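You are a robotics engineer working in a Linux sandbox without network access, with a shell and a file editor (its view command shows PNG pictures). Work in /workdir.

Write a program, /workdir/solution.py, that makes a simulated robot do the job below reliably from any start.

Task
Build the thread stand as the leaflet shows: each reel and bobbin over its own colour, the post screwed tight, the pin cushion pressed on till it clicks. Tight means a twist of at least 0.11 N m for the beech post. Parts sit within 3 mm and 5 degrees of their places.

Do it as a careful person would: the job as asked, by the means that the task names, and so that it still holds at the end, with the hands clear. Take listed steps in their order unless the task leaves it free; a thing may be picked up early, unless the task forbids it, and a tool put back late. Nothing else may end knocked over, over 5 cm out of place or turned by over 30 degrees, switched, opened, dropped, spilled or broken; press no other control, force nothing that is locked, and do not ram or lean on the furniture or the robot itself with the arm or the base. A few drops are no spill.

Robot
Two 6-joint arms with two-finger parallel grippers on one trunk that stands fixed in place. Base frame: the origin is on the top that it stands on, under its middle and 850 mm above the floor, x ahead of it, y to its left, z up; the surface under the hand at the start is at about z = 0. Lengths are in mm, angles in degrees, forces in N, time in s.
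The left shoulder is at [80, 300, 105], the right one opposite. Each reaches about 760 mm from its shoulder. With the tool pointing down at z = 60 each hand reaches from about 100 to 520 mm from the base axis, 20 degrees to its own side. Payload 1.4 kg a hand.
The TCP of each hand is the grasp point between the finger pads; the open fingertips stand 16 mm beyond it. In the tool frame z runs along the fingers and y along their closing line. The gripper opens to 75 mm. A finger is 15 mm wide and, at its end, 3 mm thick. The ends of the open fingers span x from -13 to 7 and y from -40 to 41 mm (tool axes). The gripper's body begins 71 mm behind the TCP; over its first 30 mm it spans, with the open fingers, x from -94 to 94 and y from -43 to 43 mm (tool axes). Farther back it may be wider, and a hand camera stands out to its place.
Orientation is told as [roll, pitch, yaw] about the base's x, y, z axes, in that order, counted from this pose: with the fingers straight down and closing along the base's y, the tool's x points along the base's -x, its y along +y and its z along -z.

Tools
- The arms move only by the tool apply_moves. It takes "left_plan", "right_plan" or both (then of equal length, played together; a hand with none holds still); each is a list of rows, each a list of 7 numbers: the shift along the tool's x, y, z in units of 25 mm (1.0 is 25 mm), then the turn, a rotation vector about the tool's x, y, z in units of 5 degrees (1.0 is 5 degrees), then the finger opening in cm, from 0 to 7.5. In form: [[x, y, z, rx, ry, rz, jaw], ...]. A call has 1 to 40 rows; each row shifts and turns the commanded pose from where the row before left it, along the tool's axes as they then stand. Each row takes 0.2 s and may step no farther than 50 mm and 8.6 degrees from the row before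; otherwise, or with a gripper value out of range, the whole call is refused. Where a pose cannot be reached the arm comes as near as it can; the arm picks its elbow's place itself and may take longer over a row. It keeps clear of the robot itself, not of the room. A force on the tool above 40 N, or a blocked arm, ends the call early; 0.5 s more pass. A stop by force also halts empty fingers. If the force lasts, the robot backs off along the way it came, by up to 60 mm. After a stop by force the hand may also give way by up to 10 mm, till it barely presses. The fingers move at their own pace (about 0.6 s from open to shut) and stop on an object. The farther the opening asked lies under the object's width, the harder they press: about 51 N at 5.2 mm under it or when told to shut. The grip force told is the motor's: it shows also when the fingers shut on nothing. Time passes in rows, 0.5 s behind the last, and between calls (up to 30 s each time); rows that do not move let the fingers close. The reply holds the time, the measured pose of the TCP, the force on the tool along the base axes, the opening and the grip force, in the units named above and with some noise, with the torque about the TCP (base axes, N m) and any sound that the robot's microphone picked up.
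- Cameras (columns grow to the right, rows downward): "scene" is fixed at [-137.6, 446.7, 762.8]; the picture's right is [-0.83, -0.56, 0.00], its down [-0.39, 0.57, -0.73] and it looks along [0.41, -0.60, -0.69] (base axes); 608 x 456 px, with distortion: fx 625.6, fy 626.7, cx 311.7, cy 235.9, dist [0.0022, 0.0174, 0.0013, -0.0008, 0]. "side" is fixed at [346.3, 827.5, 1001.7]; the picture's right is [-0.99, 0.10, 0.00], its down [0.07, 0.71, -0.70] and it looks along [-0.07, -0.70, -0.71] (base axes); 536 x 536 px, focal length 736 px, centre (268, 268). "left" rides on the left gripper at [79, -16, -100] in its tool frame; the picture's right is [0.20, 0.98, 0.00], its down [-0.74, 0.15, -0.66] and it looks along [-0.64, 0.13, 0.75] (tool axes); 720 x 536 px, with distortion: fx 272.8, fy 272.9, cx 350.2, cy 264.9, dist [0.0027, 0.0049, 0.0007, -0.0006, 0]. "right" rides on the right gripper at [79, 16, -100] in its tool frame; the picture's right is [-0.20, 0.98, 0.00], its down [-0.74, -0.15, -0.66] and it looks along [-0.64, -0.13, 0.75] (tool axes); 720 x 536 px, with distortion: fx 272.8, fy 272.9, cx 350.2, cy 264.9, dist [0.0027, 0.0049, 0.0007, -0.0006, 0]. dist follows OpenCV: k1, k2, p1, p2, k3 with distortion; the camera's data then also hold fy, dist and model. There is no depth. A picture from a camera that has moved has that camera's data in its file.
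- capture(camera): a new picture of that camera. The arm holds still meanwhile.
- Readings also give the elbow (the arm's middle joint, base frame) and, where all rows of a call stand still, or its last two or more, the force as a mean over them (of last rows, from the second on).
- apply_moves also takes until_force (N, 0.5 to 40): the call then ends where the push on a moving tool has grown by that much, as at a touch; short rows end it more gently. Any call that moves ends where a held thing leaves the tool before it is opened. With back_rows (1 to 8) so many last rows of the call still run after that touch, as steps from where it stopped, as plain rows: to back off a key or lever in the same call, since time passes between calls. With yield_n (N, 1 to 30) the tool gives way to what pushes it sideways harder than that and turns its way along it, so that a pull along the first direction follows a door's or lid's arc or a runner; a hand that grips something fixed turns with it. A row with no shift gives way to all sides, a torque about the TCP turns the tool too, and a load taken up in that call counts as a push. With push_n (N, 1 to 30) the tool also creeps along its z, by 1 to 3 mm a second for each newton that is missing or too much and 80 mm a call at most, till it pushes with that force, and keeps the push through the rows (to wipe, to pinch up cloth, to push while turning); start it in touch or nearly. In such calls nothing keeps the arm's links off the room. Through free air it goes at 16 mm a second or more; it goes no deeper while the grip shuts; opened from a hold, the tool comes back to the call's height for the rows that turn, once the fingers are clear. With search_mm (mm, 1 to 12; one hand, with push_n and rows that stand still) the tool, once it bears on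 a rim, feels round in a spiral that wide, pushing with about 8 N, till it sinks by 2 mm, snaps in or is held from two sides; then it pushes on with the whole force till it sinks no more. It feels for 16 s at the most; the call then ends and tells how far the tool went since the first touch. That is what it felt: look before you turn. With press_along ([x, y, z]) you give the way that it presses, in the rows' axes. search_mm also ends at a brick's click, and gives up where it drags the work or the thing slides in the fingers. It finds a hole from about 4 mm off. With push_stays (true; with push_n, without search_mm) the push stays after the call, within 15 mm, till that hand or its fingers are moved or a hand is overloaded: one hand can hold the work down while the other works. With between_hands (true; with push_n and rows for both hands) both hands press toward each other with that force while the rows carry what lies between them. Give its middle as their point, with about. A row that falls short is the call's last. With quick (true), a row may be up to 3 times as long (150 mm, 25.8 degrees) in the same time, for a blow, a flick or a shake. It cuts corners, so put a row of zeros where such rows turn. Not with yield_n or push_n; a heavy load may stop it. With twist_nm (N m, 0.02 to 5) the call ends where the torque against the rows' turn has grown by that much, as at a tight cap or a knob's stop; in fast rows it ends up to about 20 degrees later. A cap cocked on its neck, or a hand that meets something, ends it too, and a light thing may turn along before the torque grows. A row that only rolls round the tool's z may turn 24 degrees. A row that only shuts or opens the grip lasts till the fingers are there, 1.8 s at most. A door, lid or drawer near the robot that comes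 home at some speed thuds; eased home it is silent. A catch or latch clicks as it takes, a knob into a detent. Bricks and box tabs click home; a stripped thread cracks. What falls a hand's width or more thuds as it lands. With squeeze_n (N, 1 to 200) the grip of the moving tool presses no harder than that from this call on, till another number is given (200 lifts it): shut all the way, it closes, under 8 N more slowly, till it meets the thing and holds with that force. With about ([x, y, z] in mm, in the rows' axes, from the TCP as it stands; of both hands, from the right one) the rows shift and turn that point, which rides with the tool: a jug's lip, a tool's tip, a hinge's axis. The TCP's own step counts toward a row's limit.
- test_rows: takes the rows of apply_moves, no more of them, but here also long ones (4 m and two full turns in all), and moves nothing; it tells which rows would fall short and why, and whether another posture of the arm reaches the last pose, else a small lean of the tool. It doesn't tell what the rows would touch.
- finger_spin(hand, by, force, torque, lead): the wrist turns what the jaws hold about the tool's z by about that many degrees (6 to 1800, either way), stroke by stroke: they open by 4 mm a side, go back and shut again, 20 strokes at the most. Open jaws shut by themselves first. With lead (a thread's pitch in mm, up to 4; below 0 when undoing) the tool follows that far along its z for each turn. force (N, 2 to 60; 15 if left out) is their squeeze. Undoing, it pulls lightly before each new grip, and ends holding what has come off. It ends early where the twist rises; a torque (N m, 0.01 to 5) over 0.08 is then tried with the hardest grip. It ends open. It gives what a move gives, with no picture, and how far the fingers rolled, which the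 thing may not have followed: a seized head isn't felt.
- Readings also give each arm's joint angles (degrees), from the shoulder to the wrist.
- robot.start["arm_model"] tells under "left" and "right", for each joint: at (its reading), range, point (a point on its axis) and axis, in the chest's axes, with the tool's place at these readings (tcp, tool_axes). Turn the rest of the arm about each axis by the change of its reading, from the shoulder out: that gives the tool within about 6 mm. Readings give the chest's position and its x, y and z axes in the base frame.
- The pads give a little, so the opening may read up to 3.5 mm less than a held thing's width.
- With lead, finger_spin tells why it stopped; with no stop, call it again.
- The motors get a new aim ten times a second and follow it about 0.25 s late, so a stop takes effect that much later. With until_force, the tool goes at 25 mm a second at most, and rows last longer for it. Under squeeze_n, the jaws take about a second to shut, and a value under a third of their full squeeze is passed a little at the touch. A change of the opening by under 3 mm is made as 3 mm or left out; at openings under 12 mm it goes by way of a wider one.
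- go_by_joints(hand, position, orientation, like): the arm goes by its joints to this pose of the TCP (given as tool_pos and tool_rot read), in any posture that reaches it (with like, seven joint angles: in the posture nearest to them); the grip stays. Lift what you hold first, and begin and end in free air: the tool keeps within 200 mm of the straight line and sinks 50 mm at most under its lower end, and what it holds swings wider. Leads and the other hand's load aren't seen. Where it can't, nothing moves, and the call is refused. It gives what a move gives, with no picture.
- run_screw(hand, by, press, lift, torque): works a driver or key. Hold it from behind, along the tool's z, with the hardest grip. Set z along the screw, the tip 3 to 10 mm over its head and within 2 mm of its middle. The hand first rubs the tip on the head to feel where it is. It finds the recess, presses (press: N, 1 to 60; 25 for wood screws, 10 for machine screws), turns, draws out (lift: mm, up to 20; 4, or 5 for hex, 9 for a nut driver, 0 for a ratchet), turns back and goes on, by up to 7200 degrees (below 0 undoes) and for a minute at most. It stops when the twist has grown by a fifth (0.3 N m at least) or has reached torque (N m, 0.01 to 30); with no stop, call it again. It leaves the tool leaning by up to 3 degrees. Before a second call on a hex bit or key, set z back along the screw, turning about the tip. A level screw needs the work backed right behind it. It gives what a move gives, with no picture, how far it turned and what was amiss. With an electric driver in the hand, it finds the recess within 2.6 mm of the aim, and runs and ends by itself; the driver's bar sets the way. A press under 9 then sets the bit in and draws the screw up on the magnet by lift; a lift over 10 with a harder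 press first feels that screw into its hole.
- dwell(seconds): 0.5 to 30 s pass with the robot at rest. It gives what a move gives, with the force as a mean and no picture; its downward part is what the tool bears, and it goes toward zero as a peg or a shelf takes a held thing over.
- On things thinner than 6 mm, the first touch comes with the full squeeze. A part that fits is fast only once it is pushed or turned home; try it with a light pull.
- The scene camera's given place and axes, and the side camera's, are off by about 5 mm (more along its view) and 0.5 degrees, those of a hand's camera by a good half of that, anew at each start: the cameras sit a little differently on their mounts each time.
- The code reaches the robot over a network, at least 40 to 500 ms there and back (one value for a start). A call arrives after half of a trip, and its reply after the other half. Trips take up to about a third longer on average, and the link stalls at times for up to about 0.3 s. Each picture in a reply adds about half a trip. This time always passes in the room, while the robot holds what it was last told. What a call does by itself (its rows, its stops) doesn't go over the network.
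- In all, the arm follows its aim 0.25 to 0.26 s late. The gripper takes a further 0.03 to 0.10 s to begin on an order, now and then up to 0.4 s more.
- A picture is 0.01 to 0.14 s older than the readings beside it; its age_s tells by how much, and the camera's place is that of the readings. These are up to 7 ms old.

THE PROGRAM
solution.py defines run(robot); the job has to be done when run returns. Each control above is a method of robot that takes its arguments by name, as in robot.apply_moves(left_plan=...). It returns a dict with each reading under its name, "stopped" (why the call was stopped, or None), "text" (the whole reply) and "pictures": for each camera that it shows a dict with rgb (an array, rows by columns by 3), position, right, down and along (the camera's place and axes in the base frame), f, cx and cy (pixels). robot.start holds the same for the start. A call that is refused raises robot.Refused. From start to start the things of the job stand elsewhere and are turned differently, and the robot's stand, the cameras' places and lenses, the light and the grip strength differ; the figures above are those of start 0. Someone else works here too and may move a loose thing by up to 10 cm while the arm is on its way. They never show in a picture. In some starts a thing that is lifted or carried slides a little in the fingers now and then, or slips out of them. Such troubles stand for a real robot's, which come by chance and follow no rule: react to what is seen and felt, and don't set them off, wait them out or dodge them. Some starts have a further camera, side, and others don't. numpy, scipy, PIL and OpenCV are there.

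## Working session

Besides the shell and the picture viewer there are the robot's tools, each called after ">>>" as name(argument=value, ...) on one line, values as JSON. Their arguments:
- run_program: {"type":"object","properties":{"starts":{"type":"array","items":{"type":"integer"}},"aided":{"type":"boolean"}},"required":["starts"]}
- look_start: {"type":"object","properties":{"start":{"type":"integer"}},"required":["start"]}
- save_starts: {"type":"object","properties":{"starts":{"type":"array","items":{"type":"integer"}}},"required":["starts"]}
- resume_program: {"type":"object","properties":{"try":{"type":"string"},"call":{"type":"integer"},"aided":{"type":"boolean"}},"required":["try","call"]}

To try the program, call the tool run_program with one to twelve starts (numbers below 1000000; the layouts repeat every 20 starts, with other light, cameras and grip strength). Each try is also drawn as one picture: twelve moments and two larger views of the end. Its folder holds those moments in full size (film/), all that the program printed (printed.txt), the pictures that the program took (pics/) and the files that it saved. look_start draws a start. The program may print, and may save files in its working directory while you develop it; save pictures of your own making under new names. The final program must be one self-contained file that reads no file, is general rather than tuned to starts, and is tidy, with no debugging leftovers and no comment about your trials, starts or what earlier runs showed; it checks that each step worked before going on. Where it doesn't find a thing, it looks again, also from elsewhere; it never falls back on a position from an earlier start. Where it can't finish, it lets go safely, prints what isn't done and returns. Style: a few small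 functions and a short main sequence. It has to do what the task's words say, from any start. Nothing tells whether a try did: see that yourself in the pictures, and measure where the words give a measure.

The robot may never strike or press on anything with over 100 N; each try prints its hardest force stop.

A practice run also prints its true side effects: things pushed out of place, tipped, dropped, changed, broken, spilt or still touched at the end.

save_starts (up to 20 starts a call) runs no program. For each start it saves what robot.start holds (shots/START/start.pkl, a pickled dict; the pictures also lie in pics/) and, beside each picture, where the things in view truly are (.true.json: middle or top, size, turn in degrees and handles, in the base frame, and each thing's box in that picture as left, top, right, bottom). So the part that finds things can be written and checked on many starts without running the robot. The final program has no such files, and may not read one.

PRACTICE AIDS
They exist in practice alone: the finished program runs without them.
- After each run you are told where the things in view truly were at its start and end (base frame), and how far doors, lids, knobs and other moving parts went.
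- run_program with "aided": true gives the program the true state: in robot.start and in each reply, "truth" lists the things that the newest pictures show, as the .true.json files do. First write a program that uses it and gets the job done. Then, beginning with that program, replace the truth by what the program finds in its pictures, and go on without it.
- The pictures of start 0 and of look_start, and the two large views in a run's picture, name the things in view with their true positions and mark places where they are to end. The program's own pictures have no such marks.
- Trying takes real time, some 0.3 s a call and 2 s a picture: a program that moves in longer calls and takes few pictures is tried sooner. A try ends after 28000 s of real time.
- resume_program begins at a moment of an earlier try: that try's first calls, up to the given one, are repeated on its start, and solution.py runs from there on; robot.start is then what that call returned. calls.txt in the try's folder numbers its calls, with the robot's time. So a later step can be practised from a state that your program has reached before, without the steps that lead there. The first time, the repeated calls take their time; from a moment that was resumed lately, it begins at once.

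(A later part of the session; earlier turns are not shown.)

```bash
cd /workdir && cat src/d_arm.py src/e_bench.py
```

```text
# ---------------------------------------------------------------- the arms

JOINTS = [0, 1, 3, 4, 5, 6]
FRICTION = np.array([0.4, 0.3, 0.8, 0.75, 0.6, 0.6])     # how far an unloaded joint trails its command
STIFFNESS = np.radians([80, 80, 80, 10, 10, 10])         # N m for a degree that a joint gives way
PLAY = np.array([0.18, 0.0, 0.0, 0.0, 0.06, 0.0])        # how far a link trails its motor
# Spread of what the readings miss: six joint offsets, sag of three joints per N m, shift of the arm's base.
ERROR_SPREAD = np.array([3.0] * 6 + [0.3] * 3 + [1.0, 1.0, 2.0])
JOINT_NOISE = 0.1
CAMERA_ROOM = 70.0     # between the hand's camera and the middle of the arm's own base
FORCE_STEP, MOST_FORCE = 4.0, 28.0
POISE = 9.0     # the height from which the last, exact move down begins


def read_pose(reply, side):
    roll, pitch, yaw = reply[side + "_tool_rot"]
    R = turn([0, 0, yaw]) @ turn([0, pitch, 0]) @ turn([roll, 0, 0])
    return pose(reply[side + "_tool_pos"], R @ hand_axes(0, 0))


def told_angles(T):
    """A tool pose's orientation as the robot tells it."""
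    R = T[:3, :3] @ hand_axes(0, 0).T
    return np.degrees([np.arctan2(R[2, 1], R[2, 2]), -np.arcsin(R[2, 0]), np.arctan2(R[1, 0], R[0, 0])])


def squared(axes):
    """The rotation matrix nearest to three given axes."""
    u, _, v = np.linalg.svd(np.array(axes, float).T)
    return u @ v


class Chain:
    """An arm's kinematics."""

    def __init__(self, start, side):
        model, chest = start["arm_model"][side], np.array(start["chest position"])
        self.rest, self.limits = np.array(model["at"])[JOINTS], np.array(model["range"], float)[JOINTS]
        self.points, self.axes = np.array(model["point"])[JOINTS] + chest, np.array(model["axis"])[JOINTS]
        self.axes /= norm(self.axes, axis=1, keepdims=True)
        self.tool = pose(model["tcp"] + chest, squared(model["tool_axes"]))

    def forward(self, q):
        """The tool's pose, and the joints' points and axes."""
        T, points, axes = np.eye(4), [], []
        for point, axis, angle in zip(self.points, self.axes, q - self.rest):
            points.append(T[:3, :3] @ point + T[:3, 3])
            axes.append(T[:3, :3] @ axis)
            R = turn(axis * angle)
            T = T @ pose(point - R @ point, R)
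        return T @ self.tool, np.array(points), np.array(axes)

    def slopes(self, q):
        """The tool's pose, and its step for a degree of each joint."""
        T, points, axes = self.forward(q)
        return T, np.hstack([np.radians(np.cross(axes, T[:3, 3] - points)) @ T[:3, :3], axes @ T[:3, :3]]).T

    def guess(self, T):
        """Rough joint angles for a tool pose."""
        heading = bearing(T[:2, 3] - self.points[0, :2])
        swing = (bearing(T[:2, 1]) - 90 - heading + 180) % 360 - 180
        return np.array([heading * self.axes[0, 2], 20, 85, 65, 90, swing * self.axes[5, 2]])

    def inverse(self, goal, q):
        """Joint angles near q that reach the goal, or None."""
        for _ in range(25):
            T, slopes = self.slopes(q)
            miss = step_to(T, goal)
            if np.abs(miss).max() < 2e-3:
                return q
            change = np.linalg.solve(slopes.T @ slopes + 1e-3 * np.eye(6), slopes.T @ miss)
            q = q + change * min(1, 25 / np.abs(change).max())
        return None

    def loads(self, q):
        """Torque of the arm's weight about its three pitch joints."""
        T, points, axes = self.forward(q)
        masses = np.array([1.5, 1.0, 0.4, 0.9])[:, None] * 9.81e-3
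        middles = np.array([points[1:3].mean(0), points[2:4].mean(0), points[4], carry(T, [0, 0, -110])])
        return np.array([np.cross(UP, (masses * (middles - points[j]))[j - 1:].sum(0)) @ axes[j] for j in (1, 2, 3)])


class Arm:
    """One arm. Its poses are true ones: the readings, corrected by what its camera has taught."""

    def __init__(self, robot, side):
        self.robot, self.side, self.chain = robot, side, Chain(robot.start, side)
        self.base = self.chain.points[0, :2]
        self.errors, self.links = np.zeros(len(ERROR_SPREAD)), self.chain.rest
        self.read(robot.start)
        self.jaw = min(self.opening, 75.0)
        self.held = self.grasp = self.felt = self.plan = self.taken_at = None
        picture = robot.start["pictures"][side]
        camera = pose(picture["position"], squared([picture[k] for k in ("right", "down", "along")]))
        self.mount = inv(read_pose(robot.start, side)) @ camera
        self.command = self.motors

    def read(self, reply):
        """Takes the joint angles from a reply; the tool's pose, told more finely, refines them."""
        self.reply, self.opening = reply, reply[self.side + "_grip_width"]
        told = np.array(reply[self.side + "_joint angles"])[JOINTS]
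        T, slopes = self.chain.slopes(told)
        miss = step_to(T, read_pose(reply, self.side))
        self.motors = told + np.linalg.solve(slopes.T @ slopes + 0.5 * np.eye(6), slopes.T @ miss)
        self.links = np.clip(self.links, self.motors - PLAY, self.motors + PLAY)

    def bend(self, q, errors):
        return errors[:6] + np.r_[0, errors[6:9] * self.chain.loads(q), 0, 0]

    def tool_at(self, q, errors):
        return shifted(self.chain.forward(q + self.bend(q, errors))[0], errors[9:])

    @property
    def tool(self):
        return self.tool_at(self.links, self.errors)

    @property
    def tip(self):
        """The lower end of the held part in the tool's frame: as seen, and corrected by touch."""
        return self.grasp[:3, 3] + self.felt

    def fits(self, q, margin=1.2):
        """Whether the joints are within their limits and the hand's camera is clear of the arm's base."""
        camera = carry(self.chain.forward(q)[0], [98, 0, -100])
        return (np.all((q > self.chain.limits[:, 0] + margin) & (q < self.chain.limits[:, 1] - margin))
                and norm(camera[:2] - self.base) > CAMERA_ROOM + 4 * margin - max(camera[2] - 170, 0))

    def joints_for(self, T, margin=1.2):
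        """The joint angles, as they would be read, at which the tool truly is at T; None if out of reach."""
        q = self.chain.inverse(shifted(T, -self.errors[9:]), self.chain.guess(T))
        if q is None:
            return None
        q = q - self.bend(q - self.errors[:6], self.errors)
        return q if self.fits(q, margin) else None

    def call(self, control, **arguments):
        try:
            self.read(control(**arguments))
        except self.robot.Refused as why:
            raise Failed(f"the {self.side} arm refused: {why}") from None

    def send(self, commands, rest=1):
        """Plays joint commands as rows."""
        rows, T = [], self.chain.forward(self.command)[0]
        for q in commands:
            goal = self.chain.forward(q)[0]
            step = step_to(T, goal)
            for left in range(int(max(norm(step[:3]) / 45, norm(step[3:]) / 8)) + 1, 0, -1):
                step = step_to(T, goal) / left
                rows.append([*(step[:3] / 25).tolist(), *(step[3:] / 5).tolist(), self.jaw / 10])
                T = nudged(T, step)
            self.command = q
        rows += [[0.0] * 6 + [self.jaw / 10]] * rest
        for i in range(0, len(rows), 40):
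            self.call(self.robot.apply_moves, **{self.side + "_plan": rows[i:i + 40]})
            if self.reply["stopped"] or "out of reach" in self.reply["text"]:
                raise Failed(f"the {self.side} arm was stopped: {self.reply['stopped'] or 'out of reach'}")

    def relax(self):
        """Sets the command to where the arm is, so that no joint pulls."""
        q, T = self.motors, self.chain.forward(self.motors)[0]
        self.call(self.robot.go_by_joints, hand=self.side, position=T[:3, 3].tolist(),
                  orientation=told_angles(T).tolist(), like=np.insert(q, 2, 0).tolist())
        self.command = q

    def go(self, stops, pace=30.0, urge=0.0, load=0.0):
        """Takes the joints through the stops; each leads by its friction and play while it moves."""
        q, lead, commands = self.links, self.command - self.links, []
        for stop in stops:
            step = step_to(self.chain.forward(q)[0], self.chain.forward(stop)[0])
            count = int(max(norm(step[:3]) / pace, norm(step[3:]) / (pace / 5))) + 1
            push = np.clip((stop - q) / 0.1, -1, 1)
            drag = FRICTION + PLAY
            drag[1] += self.chain.loads(stop)[0] * (0.065 if push[1] > 0 else 0.12)
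            if urge:
                drag = np.maximum(drag, np.sign(push) * lead + urge - np.abs(stop - q))
            lead = push * drag + (1 - np.abs(push)) * np.clip(lead, -FRICTION / 2, FRICTION / 2)
            commands += [q + (stop - q) * (i + 1) / count + lead + load for i in range(count)]
            self.links, q = q, stop
        self.send(commands)

    def reach(self, T):
        q = self.joints_for(T)
        if q is None:
            raise Failed(f"the {self.side} arm does not reach {T[:3, 3].round()}")
        return q

    def move(self, *goals, pace=30.0):
        self.go([self.reach(goal) for goal in goals], pace)

    def line(self, goal, pace=12.0):
        """Moves straight to the goal."""
        self.move(*between(self.tool, goal, pace), pace=pace + 1)

    def poise(self, goal):
        """Moves straight to just over the goal, from where the shoulder alone lowers the tool to it."""
        q = self.reach(goal)
        q[1] -= np.degrees(POISE / norm(goal[:2, 3] - self.base))
        self.relax()
        self.line(self.tool_at(q, self.errors))

    def way_to(self, point, target):
        """Turns of the base, the shoulder and the wrist that bring a point of the tool to a target."""
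        T, points, axes = self.chain.forward(self.links + self.bend(self.links, self.errors))
        levers = np.radians(np.cross(axes, carry(T, point) - points)).T
        return levers, target - carry(self.tool, point)

    def off_line(self, point, target):
        """How far a point of the tool would pass by the target if the shoulder alone lowered it."""
        levers, miss = self.way_to(point, target)
        return norm(miss - levers[:, 1] * miss[2] / levers[2, 1])

    def aim(self, point, target, tolerance):
        """Sets the arm so that lowering it by its shoulder alone brings a point of the tool to the target.

        The wrist moves in jerks of a few millimetres, so it is nudged until one of them ends near enough.
        """
        for _ in range(30):
            if self.off_line(point, target) < tolerance:
                break
            levers, miss = self.way_to(point, target)
            change = np.zeros(6)
            change[[0, 1, 3]] = np.linalg.solve(levers[:, [0, 1, 3]], miss)
            change[1] = (miss[2] + POISE) / levers[2, 1] if miss[2] > -POISE / 2 else 0
            change[np.abs(change) * norm(levers, axis=0) < 0.7 * tolerance] = 0
            self.go([self.links + change], urge=0.15)
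        self.relax()

    def lower(self, point, height, pace=4.0):
        """Lowers a point of the tool by the shoulder alone, so that the other joints do not stir."""
        levers, miss = self.way_to(point, UP * height)
        self.go([self.links + np.eye(6)[1] * miss[2] / levers[2, 1]], pace, urge=0.15)

    def set_jaw(self, opening):
        self.jaw = float(opening)
        self.send([], rest=2)

    def spin(self, angle, torque, pitch):
        """Screws on what stands between the fingers; tells how far it turned and whether it got tight."""
        self.call(self.robot.finger_spin, hand=self.side, by=angle, force=20, torque=torque, lead=pitch)
        outcome = self.reply["fingers rolled"], "torque asked for" in self.reply["text"]
        self.relax()
        return outcome

    def press(self, goal):
        """Pushes the held part straight down to a goal, harder wherever it sticks; tells whether it clicked.

        Each joint is commanded past its place by as much as the force bends it, so that the push stays upright.
        """
        force, clicked = FORCE_STEP, False
        while force <= MOST_FORCE and not clicked:
            height = self.tool[2, 3]
            bend = np.degrees(self.way_to(self.tip, UP)[0][2]) / -1000 / STIFFNESS
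            self.go([self.reach(raised(goal, max(height - goal[2, 3], 0) - 4))], load=force * bend)
            clicked = "click" in self.reply["text"]
            if self.tool[2, 3] > height - 0.8:
                force += FORCE_STEP
        self.relax()
        return clicked

    def look(self):
        view = View(self.robot.capture(camera=self.side)["pictures"][self.side])
        view.arm, view.joints, view.opening = self, self.links, self.opening
        return self.locate(view)

    def locate(self, view):
        """Gives one of this arm's views the camera pose that the present calibration says."""
        view.gripper = Gripper(self.tool_at(view.joints, self.errors), view.opening)
        view.pose = view.gripper.pose @ self.mount
        return view

    def facing(self, place, tilt, swing=0.0):
        """A tool pose at a place, facing away from the arm's base but for swing."""
        return pose(place, hand_axes(bearing(np.asarray(place)[:2] - self.base) + swing, tilt))


class Fix:
    """A sighting of a thing at rest, kept for the calibration."""

    def __init__(self, view, thing, seen):
        self.arm, self.joints, self.thing = view.arm, view.joints, thing
        self.in_tool = inv(view.gripper.pose) @ seen.pose
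        ray = np.r_[(inv(seen.pose) @ view.pose)[:3, 3], 0, 0, 0] * (0.002 if thing.kind == "foot" else 0.01)
        self.spread = inv(seen.weight + 1e-6 * np.eye(6)) + np.outer(ray, ray)

    def miss(self, errors, step=np.zeros(6)):
        return step_to(self.arm.tool_at(self.joints, errors) @ self.in_tool, nudged(self.thing.pose, step))

    def linearised(self):
        """The miss, its slopes by the arm's errors and by the thing's place, and its weight."""
        errors = self.arm.errors
        miss = self.miss(errors)
        by_errors = np.array([self.miss(errors + 0.01 * e) - miss for e in np.eye(len(errors))]).T / 0.01
        by_place = np.array([self.miss(errors, 0.01 * e) - miss for e in np.eye(6)[[0, 1, 5]]]).T / 0.01
        return miss, by_errors, by_place, inv(self.spread + JOINT_NOISE ** 2 * by_errors[:, :6] @ by_errors[:, :6].T)


def calibrate(fixes):
    """Fits the arms' errors and the things' places to the fixes."""
    arms, things = list({fix.arm: 0 for fix in fixes}), list({fix.thing: 0 for fix in fixes})
    size, split = len(ERROR_SPREAD), len(ERROR_SPREAD) * len(arms)
    prior = np.r_[np.tile(ERROR_SPREAD, len(arms)), np.full(3 * len(things), 100.0)] ** -2.0
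    for tolerance in (200, 30, 10, 5, 4, 4):
        weight = np.diag(prior)
        pull = -prior * np.r_[np.concatenate([arm.errors for arm in arms]), np.zeros(3 * len(things))]
        for fix in fixes:
            miss, by_errors, by_place, trust = fix.linearised()
            slope = np.zeros((6, len(prior)))
            a, t = size * arms.index(fix.arm), split + 3 * things.index(fix.thing)
            slope[:, a:a + size], slope[:, t:t + 3] = by_errors, by_place
            trust = trust / (1 + miss @ trust @ miss / tolerance ** 2)
            weight += slope.T @ trust @ slope
            pull -= slope.T @ trust @ miss
        change = np.linalg.solve(weight, pull)
        for arm, step in zip(arms, change[:split].reshape(-1, size)):
            arm.errors = arm.errors + step
        for thing, (x, y, yaw) in zip(things, change[split:].reshape(-1, 3)):
            thing.pose = nudged(thing.pose, [x, y, 0, 0, 0, yaw])


# ---------------------------------------------------------------- the bench

# Each kind: the height on which it stands at first, how high over the foot it sits in the end,
# and how far it slides from where it begins to go on.
FLOORS = {"post": TRAY_FLOOR, "spindle": RACK_FLOOR, "reel": TRAY_FLOOR, "bobbin": TRAY_FLOOR, "cushion": TRAY_FLOOR}
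SEATS = {"post": (1.3, 12.1), "spindle": (-18.6, PIN_LENGTH), "reel": (8.0, 62.4), "bobbin": (50.0, 20.4),
         "cushion": (97.2, 11.4)}


class Step:
    """One part to be mounted; seat and entry are places of its lower end, counted from the foot."""

    def __init__(self, kind, colour, ring=None):
        self.kind, self.colour = kind, colour
        self.name = f"{colour} {kind}" + (f" over the {ring} ring" if ring else "")
        self.seat = np.array([*RINGS.get(ring, (0, 0)), SEATS[kind][0]])
        self.entry = self.seat + UP * SEATS[kind][1]


STEPS = [Step("post", "wood"), *(Step("spindle", "brass", ring) for ring in RINGS),
         *(Step(kind, ring, ring) for kind in ("reel", "bobbin") for ring in RINGS), Step("cushion", "purple")]
# Views of the whole bench: distance from the arm's base, bearing inward, height, tilt, swing.
OVERVIEW = [(250, -12, 185, 12, 0), (290, 5, 180, 15, 25), (220, 25, 175, 5, 0), (250, 50, 180, 10, 0),
            (300, 45, 175, 18, -20)]
# Views of the foot: distance before it, to its side, height, tilt, swing.
CLOSE_VIEWS = [(30, 40, 170, 18, 20), (70, -40, 150, 30, -25), (20, -30, 120, 20, 25), (40, 30, 100, 27, -20),
               (90, 0, 120, 40, 0), (-10, 0, 110, 10, 0), (0, 0, 70, 20, 0)]
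PARKED = (240, -25, 200, 15)
UPRIGHT = [6, 6, 3, 1, 1, 0.01]


def overview_pose(arm, distance, inward, height, tilt, swing=0):
    place = arm.base + distance * turn([0, 0, -inward * np.sign(arm.base[1])])[:2, 0]
    return arm.facing(np.r_[place, height], tilt, swing)


def overview_poses(arm, attempt):
    """Where the hand looks at the bench from; each attempt has other places."""
    change = np.array([[0, 0, 0, 0, 0], [-30, 10, 0, 0, -12], [25, -10, 0, 5, 12]])[attempt % 3]
    poses = [overview_pose(arm, *(place + change)) for place in OVERVIEW]
    return [T for T in poses if arm.joints_for(T, 3) is not None]


def park(arm, height=215.0):
    """Takes the hand up, as upright as the arm can hold it there, and aside."""
    poses = (arm.facing(np.r_[arm.tool[:2, 3], height], tilt) for tilt in range(10, 60, 3))
    arm.move(*itertools.islice((T for T in poses if arm.joints_for(T, 4) is not None), 1), overview_pose(arm, *PARKED))


class Bench:
    """The arms, and what they know of the foot and the loose parts."""

    def __init__(self, robot):
        self.arms = [Arm(robot, side) for side in ("right", "left")]
        self.stand, self.parts, self.clicked = Stand(), [], False

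    @property
    def steps_left(self):
        return STEPS[len(self.stand.parts):]

    @property
    def holder(self):
        return next((arm for arm in self.arms if arm.held), None)

    def survey(self, attempt):
        """Calibrates both arms on the foot, then finds the parts."""
        views, fixes = [], []
        for arm in self.arms:
            arm.relax()
            park(arm, 175)
        for arm in self.arms:
            views += self.study_foot(arm, attempt, fixes)
            park(arm)
        fixes += self.find_loose_parts([view.arm.locate(view) for view in views])
        calibrate(fixes)

    def study_foot(self, arm, attempt, fixes):
        foot, views = self.stand, []
        for T in overview_poses(arm, attempt):
            arm.move(T)
            views.append(arm.look())
        arm.mount = find_mount(views, arm.mount)
        fixes += self.find_stand([arm.locate(view) for view in views])
        for before, aside, height, tilt, swing in CLOSE_VIEWS:
            calibrate(fixes)
            middle = foot.pose[:3, 3]
            offset = turn([0, 0, bearing(middle[:2] - arm.base) + swing]) @ [-before, aside, height - FOOT_TOP]
            T = arm.facing(middle + offset, tilt, swing)
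            if arm.joints_for(T, 4) is not None:
                arm.move(T)
                view = arm.look()
                seen = sight(view, foot, [8, 8, 8, 2, 2, 2], search=15)
                if seen.score > 0.7:
                    fixes.append(Fix(view, foot, seen))
        calibrate(fixes)
        return views

    def find_stand(self, views):
        """Finds the foot where it was or anywhere else."""
        foot, fixes, least = self.stand, [], 0.7 - 0.02 * len(self.stand.parts)
        for view in views:
            seen = sight(view, foot, ROUGHLY, search=15) if foot.parts else NOT_SEEN
            if seen.score < least:
                seen = find_foot(view, foot.parts)
            if seen.score > least and seen.count > 120:
                fixes.append(Fix(view, foot, seen))
                foot.pose = pose([*seen.pose[:2, 3], FOOT_TOP], turn([0, 0, bearing(seen.pose[:2, 0])]))
        if not fixes:
            raise Failed("the foot is not to be seen")
        return fixes

    def find_loose_parts(self, views):
        """Finds the parts that are still to be mounted; the next one may have been started on its seat."""
        self.parts, fixes, first = [], [], self.steps_left[0]
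        on_seat = carry(self.stand.pose, np.linspace(first.seat, first.entry, 4))
        for (kind, colour), count in Counter((step.kind, step.colour) for step in self.steps_left).items():
            guesses = on_seat if (kind, colour) == (first.kind, first.colour) else ()
            sightings = [(view, seen) for view in views
                         for seen in candidates(view, Part(kind, colour), FLOORS[kind], UPRIGHT, count + 2, guesses)
                         if not self.stand.has(kind, seen.pose)]
            for T, group in agreed_places(sightings, count):
                if abs(T[2, 3] - FLOORS[kind]) < 6:
                    T[2, 3] = FLOORS[kind]
                self.parts.append(Part(kind, colour, T))
                fixes += [Fix(view, self.parts[-1], seen) for view, seen in group if seen.score > 0.55]
        return fixes


def agreed_places(sightings, count):
    """The places on which the sightings agree best, each with the sightings that show it."""
    for _ in range(count):
        if not sightings:
            return
        places = np.array([seen.pose[:3, 3] for _, seen in sightings])
        votes = np.array([seen.score ** 4 * min(seen.count, 60) for _, seen in sightings])
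        near = norm(places[:, None] - places, axis=2) < 9
        group = near[(near @ votes).argmax()]
        middle = np.average(places[group], 0, votes[group])
        yield pose(middle), list(itertools.compress(sightings, group))
        sightings = list(itertools.compress(sightings, norm(places - middle, axis=1) > 30))
```

```bash
cd /workdir && cat src/f_job.py src/g_steps.py src/h_main.py
```

```text
# ---------------------------------------------------------------- planning

# Where each kind is gripped: height on the part, its width there, and how far beyond the TCP that lies.
HOLDS = {"post": (74, 26.6, 0), "spindle": (62, 5.6, 0), "reel": (38, 30.6, 0), "bobbin": (9, 20.4, 10),
         "cushion": (20, 46.4, 0)}
ROOM = 8.0      # between each open finger and the part
WAY_ROOM = 16.0
HOVER = 52.0    # from where the hand looks at a part before it takes it
APPROACH = 18.0     # how high over its entry a part arrives
Plan = namedtuple("Plan", "arm tilt pick_swing place_swing")


def grip_pose(arm, part, T, tilt, swing):
    """The tool's pose for holding a part that is at T."""
    height, _, beyond = HOLDS[part.kind]
    return nudged(arm.facing(carry(T, UP * height), tilt, swing), [0, 0, -beyond, 0, 0, 0])


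def obstacles(bench, part, around=None):
    """Points on all other things, but for those that stand right at a given place."""
    points = np.vstack([thing.skin() for thing in [bench.stand, *bench.parts] if thing is not part])
    return points if around is None else points[norm(points[:, :2] - around[:2], axis=1) > 18]


def clearance(T, opening, points, gap=False):
    near = points[norm(points - T[:3, 3], axis=1) < 190]
    camera_height = carry(T, [98, 0, -76])[2] - FOOT_TOP
    return Gripper(T, opening, (BODY, CAMERA)).distance(near, gap).min(initial=camera_height)


def best_swing(bench, arm, part, T, tilt, rise):
    """The merit of the best swing for gripping a part at T and moving it up by rise, and that swing."""
    points, best = obstacles(bench, part, T[:3, 3]), (-np.inf, 0)
    for swing in sorted(range(-108, 109, 12), key=abs):
        poses = [raised(grip_pose(arm, part, T, tilt, swing), h) for h in np.linspace(0, rise, 4)]
        if 10 - abs(swing) / 25 > best[0] and all(arm.joints_for(P, 3) is not None for P in poses[::3]):
            room = min(clearance(P, HOLDS[part.kind][1] + 2 * ROOM, points) for P in poses)
            best = max(best, (min(room, 10) - abs(swing) / 25, swing))
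    return best


def plan_for(bench, part, step):
    """The best arm and grip for taking a part to its seat."""
    merits, seat, rise = {}, bench.stand.pose @ pose(step.seat), step.entry[2] - step.seat[2] + APPROACH
    for arm, tilt in itertools.product(bench.arms, (6, 12, 17, 22, 28, 35, 42)):
        (pick, pick_swing), (place, place_swing) = (best_swing(bench, arm, part, T, tilt, h)
                                                    for T, h in ((part.pose, 30), (seat, rise)))
        strain = abs(tilt - 12) / 8 + norm(seat[:2, 3] - arm.base) / 150
        merits[Plan(arm, tilt, pick_swing, place_swing)] = min(pick, place) + (pick + place) / 10 - strain
    best = max(merits, key=merits.get)
    if merits[best] < -8:
        raise Failed(f"no arm has room to take the {part.name} to its place")
    return best


def lifted(arm, T, rise):
    """T raised, and tilted as far as the arm's reach demands."""
    axis = turn([0, 0, bearing(T[:2, 3] - arm.base)])[:, 1]
    for tilt in (0, -4, 4, -8, 8, -12, 12, -16, -20, -25, -30, -35):
        there = pose(T[:3, 3] + UP * rise, turn(tilt * axis) @ T[:3, :3])
        if arm.joints_for(there, 2.5) is not None:
            return there
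    return raised(T, rise)


def travel(bench, arm, goal, jaw=None):
    """Parks the other arm, then takes this one to the goal."""
    for other in bench.arms:
        if other is not arm and norm(other.tool[:2, 3] - overview_pose(other, *PARKED)[:2, 3]) > 30:
            cross(bench, other, overview_pose(other, *PARKED))
    cross(bench, arm, goal, jaw)


def cross(bench, arm, goal, jaw=None):
    """Takes the hand up, across on the lowest level that is clear, and down to the goal."""
    points, best, jaw = obstacles(bench, arm.held), (-np.inf, None), arm.jaw if jaw is None else jaw

    def room(q, opening, gap):
        T = arm.tool_at(q, arm.errors)
        return min(clearance(T, opening, points, gap), swept(arm, T, points)) if arm.fits(q, 0) else -np.inf
    up, down, cramped = [arm.links], [arm.reach(goal)], np.inf
    for level in range(90, 286, 15):
        for column, T, opening in ((up, arm.tool, arm.opening), (down, goal, jaw)):
            q = arm.joints_for(lifted(arm, T, level - T[2, 3])) if level > T[2, 3] + 5 else None
            if q is not None:
                column.append(q)
                cramped = min(cramped, room(q, opening, True) + WAY_ROOM - 3)
        across = np.linspace(up[-1], down[-1], int(np.abs(up[-1] - down[-1]).max() / 4) + 2)
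        least = min(cramped, *(room(q, max(arm.opening, jaw), False) for q in across))
        if least > best[0]:
            best = least, up[1:], [*across[1:], *down[-2::-1]]
        if least > WAY_ROOM:
            break
    if best[0] < WAY_ROOM / 2:
        raise Failed(f"the {arm.side} arm finds no clear way to {goal[:3, 3].round()}")
    if best[1]:
        arm.go(best[1])
    arm.jaw = jaw
    arm.go(best[2])


def swept(arm, T, points):
    """The room round what the hand holds when it is at T."""
    if arm.held is None:
        return np.inf
    arm.held.pose = T @ arm.grasp
    return arm.held.distance(points).min(initial=arm.held.pose[2, 3] - FOOT_TOP + 18)


# ---------------------------------------------------------------- handling

# How far a held part may lie from where it is thought to be: after the grip, later on, and after a slip.
GRIPPED, STEADY, SLIPPED = [4, 0.6, 4, 0.5, 0.5, 0.01], [0.1, 0.3, 3, 0.1, 0.05, 0.01], [6, 0.6, 8, 0.5, 6, 0.01]
TCP = np.zeros(3)


def see(bench, view, thing, spread, search=12, least=0.4):
    """Corrects a thing's pose by a view, if that shows it."""
    seen = sight(view, thing, spread, [t for t in [bench.stand, *bench.parts] if t is not thing], search)
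    if seen.score > least:
        thing.pose = seen.pose
    return seen.score > least


def see_stand(bench, view):
    return see(bench, view, bench.stand, [3, 3, 2, 1, 1, 1])


def holds_on(arm):
    return arm.opening > HOLDS[arm.held.kind][1] - 4.5


def look_at_held(bench, arm, spread=STEADY):
    """Corrects the grasp by a new picture, and gives that picture."""
    part, view = arm.held, arm.look()
    if not holds_on(arm):
        raise Failed(f"the {part.name} is not in the hand")
    part.pose, least = arm.tool @ arm.grasp, 0.62 if part.kind in ("post", "spindle") else 0.45
    if see(bench, view, part, spread, 6, least) or see(bench, view, part, SLIPPED, 20, least + 0.05):
        see(bench, view, part, spread, 0, least)
    arm.grasp = inv(arm.tool) @ part.pose
    return view


def grip(bench, part, plan):
    """Closes the fingers on a part, guided by eye."""
    arm = plan.arm

    def place():
        return grip_pose(arm, part, part.pose, plan.tilt, plan.pick_swing)
    travel(bench, arm, lifted(arm, place(), HOVER), HOLDS[part.kind][1] + 2 * ROOM)
    if not see(bench, arm.look(), part, [5, 5, 2, 0.7, 0.7, 0.01], 15):
        raise Failed(f"the {part.name} is not where it was")
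    if norm(arm.tool[:2, 3] - place()[:2, 3]) > 4:
        arm.move(lifted(arm, place(), HOVER))
    arm.poise(place())
    if not see(bench, arm.look(), part, [2, 2, 1, 0.5, 0.5, 0.01]):
        raise Failed(f"the {part.name} is not where it was")
    arm.aim(TCP, place()[:3, 3], 1.3)
    for _ in range(3):
        if arm.tool[2, 3] > place()[2, 3] + 2.5:
            arm.lower(TCP, place()[2, 3])
    arm.set_jaw(0)
    grasp = inv(arm.tool) @ part.pose
    axis = grasp[:3, 2] * [1, 0, 1] / norm(grasp[::2, 2])
    arm.held, arm.grasp = part, pose(grasp[:3, 3] * [1, 0, 1], np.c_[np.cross([0, 1, 0], axis), [0, 1, 0], axis])
    arm.plan, arm.taken_at, arm.felt = plan, arm.tool, np.zeros(3)


def carrying_pose(bench, arm, place):
    """The tool's pose at which the held part is upright at a place on the stand."""
    T = bench.stand.pose @ pose(place)
    heading = bearing(T[:2, 3] - arm.base) + arm.plan.place_swing - bearing(T[:2, 0])
    return T @ pose(R=turn([0, 0, heading])) @ inv(shifted(arm.grasp, arm.felt))


def held_off(bench, arm, place):
    """Where the held part is, counted from a place on the stand."""
    return carry(inv(bench.stand.pose), carry(arm.tool, arm.tip)) - place


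def line_up(bench, arm, place, tolerance):
    """Aims the held part at a place on the stand just under it, and checks that by eye."""
    for _ in range(4):
        arm.aim(arm.tip, carry(bench.stand.pose, place), 0.8 * tolerance)
        see_stand(bench, look_at_held(bench, arm))
        if arm.off_line(arm.tip, carry(bench.stand.pose, place)) < tolerance:
            return


def lower_to(bench, arm, place):
    arm.lower(arm.tip, carry(bench.stand.pose, place)[2])


def learn_from_touch(bench, arm, rim):
    """The held part bears on a rim of known height: that tells how far along the camera's ray it is."""
    ray = arm.tip - arm.mount[:3, 3]
    arm.felt = arm.felt - ray * np.clip(held_off(bench, arm, rim)[2], -3, 3) / (arm.tool[2, :3] @ ray)


def let_go(arm):
    part, arm.held = arm.held, None
    part.pose = arm.tool @ arm.grasp
    arm.set_jaw(HOLDS[part.kind][1] + 2 * ROOM)
    arm.line(lifted(arm, arm.tool, 30))


def put_back(bench, arm):
    """Sets the held part down where it was taken."""
    sunk = PIN_LENGTH if arm.held.kind == "spindle" else 0.0
    place = carry(arm.taken_at, arm.tip)
    travel(bench, arm, raised(arm.taken_at, sunk + APPROACH))
    arm.poise(raised(arm.taken_at, sunk))
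    arm.aim(arm.tip, place + UP * sunk, 0.5)
    arm.lower(arm.tip, place[2] - 3)
    let_go(arm)


# ---------------------------------------------------------------- the steps

TWIST = 0.18        # N m, with a margin over the 0.11 that count as tight
PITCH = 1.0
FEELING = np.vstack([np.zeros((3, 3)), circle(6)[[0, 3, 1, 4, 2, 5]]])     # where a part is tried, one place after the other
LEEWAY = {"post": 0.55, "spindle": 0.55, "reel": 1.2, "bobbin": 1.2, "cushion": 0.55}     # how well each kind is aimed
SNUG = ("bobbin", "cushion")     # these go on only under force
ATTEMPTS = 5


def is_started(bench, arm, step, depth):
    """Whether the held part is on its seat by at least that depth."""
    off = held_off(bench, arm, step.entry)
    return norm(off[:2]) < 7 and off[2] < -depth


def take(bench, step):
    """Grips the nearest part that suits the step, and lifts it unless it is on its seat already."""
    parts = [part for part in bench.parts if (part.kind, part.colour) == (step.kind, step.colour)]
    if not parts:
        raise Failed("it is not to be seen")
    part = min(parts, key=lambda p: norm(p.pose[:3, 3] - carry(bench.stand.pose, step.seat)))
    plan = plan_for(bench, part, step)
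    grip(bench, part, plan)
    if is_started(bench, plan.arm, step, -3):
        see_stand(bench, look_at_held(bench, plan.arm, GRIPPED))
    else:
        part.sunk = 0.0
        plan.arm.line(raised(plan.arm.tool, 25))
        look_at_held(bench, plan.arm, GRIPPED)
    return plan.arm


def start_on(bench, arm, step):
    """Lowers the held part until it goes on its seat; after each miss it lifts and aims anew."""
    travel(bench, arm, carrying_pose(bench, arm, step.entry + UP * APPROACH))
    if not see_stand(bench, look_at_held(bench, arm, GRIPPED)):
        raise Failed("the foot is not where it was")
    arm.poise(carrying_pose(bench, arm, step.entry))
    for offset in 1.7 * LEEWAY[step.kind] * FEELING:
        line_up(bench, arm, step.entry + offset, LEEWAY[step.kind])
        lower_to(bench, arm, step.entry - UP * 11)
        if step.kind in SNUG:
            push_home(bench, arm, step)
        see_stand(bench, look_at_held(bench, arm))
        if is_started(bench, arm, step, 6 if step.kind in SNUG else 3.5):
            return
        learn_from_touch(bench, arm, step.entry)
        lower_to(bench, arm, step.entry + UP * POISE)
    raise Failed("it does not go on")


def push_home(bench, arm, step):
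    if arm.press(carrying_pose(bench, arm, step.seat)) and step.kind == "cushion":
        bench.clicked = True


def slide_home(bench, arm, step):
    """Takes a part that is started on its seat all the way down."""
    if step.kind not in SNUG and held_off(bench, arm, step.seat)[2] > 2:
        arm.poise(carrying_pose(bench, arm, step.seat))
        lower_to(bench, arm, step.seat - UP * 4)
    if held_off(bench, arm, step.seat)[2] > 2 or (step.kind == "cushion" and not bench.clicked):
        push_home(bench, arm, step)
    if step.kind == "cushion" and not bench.clicked:
        raise Failed("it does not click")


def screw_tight(bench, post, step):
    """Turns the post, which stands on its stud, until the twist has twice risen to what is asked."""
    def place(arm):
        return raised(grip_pose(arm, post, bench.stand.pose @ pose(step.seat), 0, 0), 5)
    arms = [arm for arm in bench.arms if arm.joints_for(place(arm), 2) is not None]
    if not arms:
        raise Failed("no hand reaches straight over it")
    arm = min(arms, key=lambda a: norm(a.base - post.pose[:2, 3]))
    travel(bench, arm, lifted(arm, place(arm), HOVER), HOLDS["post"][1] + 2 * ROOM)
    for _ in range(10):
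        post.pose = bench.stand.pose @ pose(step.seat + UP * 2)
        view = arm.look()
        if not (see_stand(bench, view) and see(bench, view, post, [2, 2, 3, 1, 1, 0.01])):
            raise Failed("it is not on its stud")
        arm.line(lifted(arm, place(arm), 14))
        arm.line(place(arm))
        rolled, tight = arm.spin(360, TWIST, PITCH)
        arm.line(lifted(arm, place(arm), 14))
        if tight and rolled < 20:
            return arm
    raise Failed("it does not get tight")


def confirm(bench, arm, part, step):
    """Checks by eye that the part sits on its seat; from then on it counts as mounted."""
    view = arm.look()
    see_stand(bench, view)
    part.pose, part.sunk = bench.stand.pose @ pose(step.seat), max(-step.seat[2], 0)
    seen = see(bench, view, part, [2, 2, 3, 2, 2, 0.01], 8)
    off = step_to(bench.stand.pose @ pose(step.seat), part.pose)
    if not seen or norm(off[:3]) > 2.7 or norm(off[3:5]) > 4.5:
        raise Failed("it does not sit on its seat")
    part.pose = pose(step.seat)
    bench.parts.remove(part)
    bench.stand.parts.append(part)


def mount(bench, step):
    """Takes one part to its seat, from wherever it is."""
    arm = bench.holder or take(bench, step)
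    part = arm.held
    if not is_started(bench, arm, step, -3):
        start_on(bench, arm, step)
    if step.kind != "post":
        slide_home(bench, arm, step)
    let_go(arm)
    if step.kind == "post":
        arm = screw_tight(bench, part, step)
    confirm(bench, arm, part, step)


def free_hand(bench):
    """Opens a hand that has lost its part, or whose part is safe on its seat."""
    for arm in bench.arms:
        arm.relax()
    arm = bench.holder
    if arm and (not holds_on(arm) or is_started(bench, arm, bench.steps_left[0], 2)):
        let_go(arm)


def look_round(bench, attempt):
    """Finds the foot anew, and the loose parts too if no hand holds one."""
    views = []
    for arm in bench.arms:
        for T in [] if arm.held else overview_poses(arm, attempt):
            travel(bench, arm, T, 75.0)
            views.append(arm.look())
    bench.find_stand(views)
    if not bench.holder:
        bench.find_loose_parts(views)


def clear_hands(bench):
    """Sets down what a hand still holds, and takes both hands aside."""
    free_hand(bench)
    if bench.holder:
        put_back(bench, bench.holder)
    for arm in bench.arms:
        travel(bench, arm, overview_pose(arm, *PARKED))


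def persist(name, work):
    """Calls work(attempt) until it succeeds, a few times at the most; tells whether it did."""
    for attempt in range(ATTEMPTS):
        try:
            work(attempt)
            return True
        except Failed as why:
            print(f"{name}: {why}")
    return False


def do_step(bench, step, attempt):
    if attempt:
        free_hand(bench)
        look_round(bench, attempt - 1)
    mount(bench, step)


def run(robot):
    bench = Bench(robot)
    if persist("survey", bench.survey):
        for step in STEPS:
            if not persist(step.name, lambda attempt: do_step(bench, step, attempt)):
                break
        persist("clearing the hands", lambda attempt: clear_hands(bench))
    if bench.steps_left:
        print("Not done:", ", ".join(step.name for step in bench.steps_left))
    else:
        print("The thread stand is built.")
```

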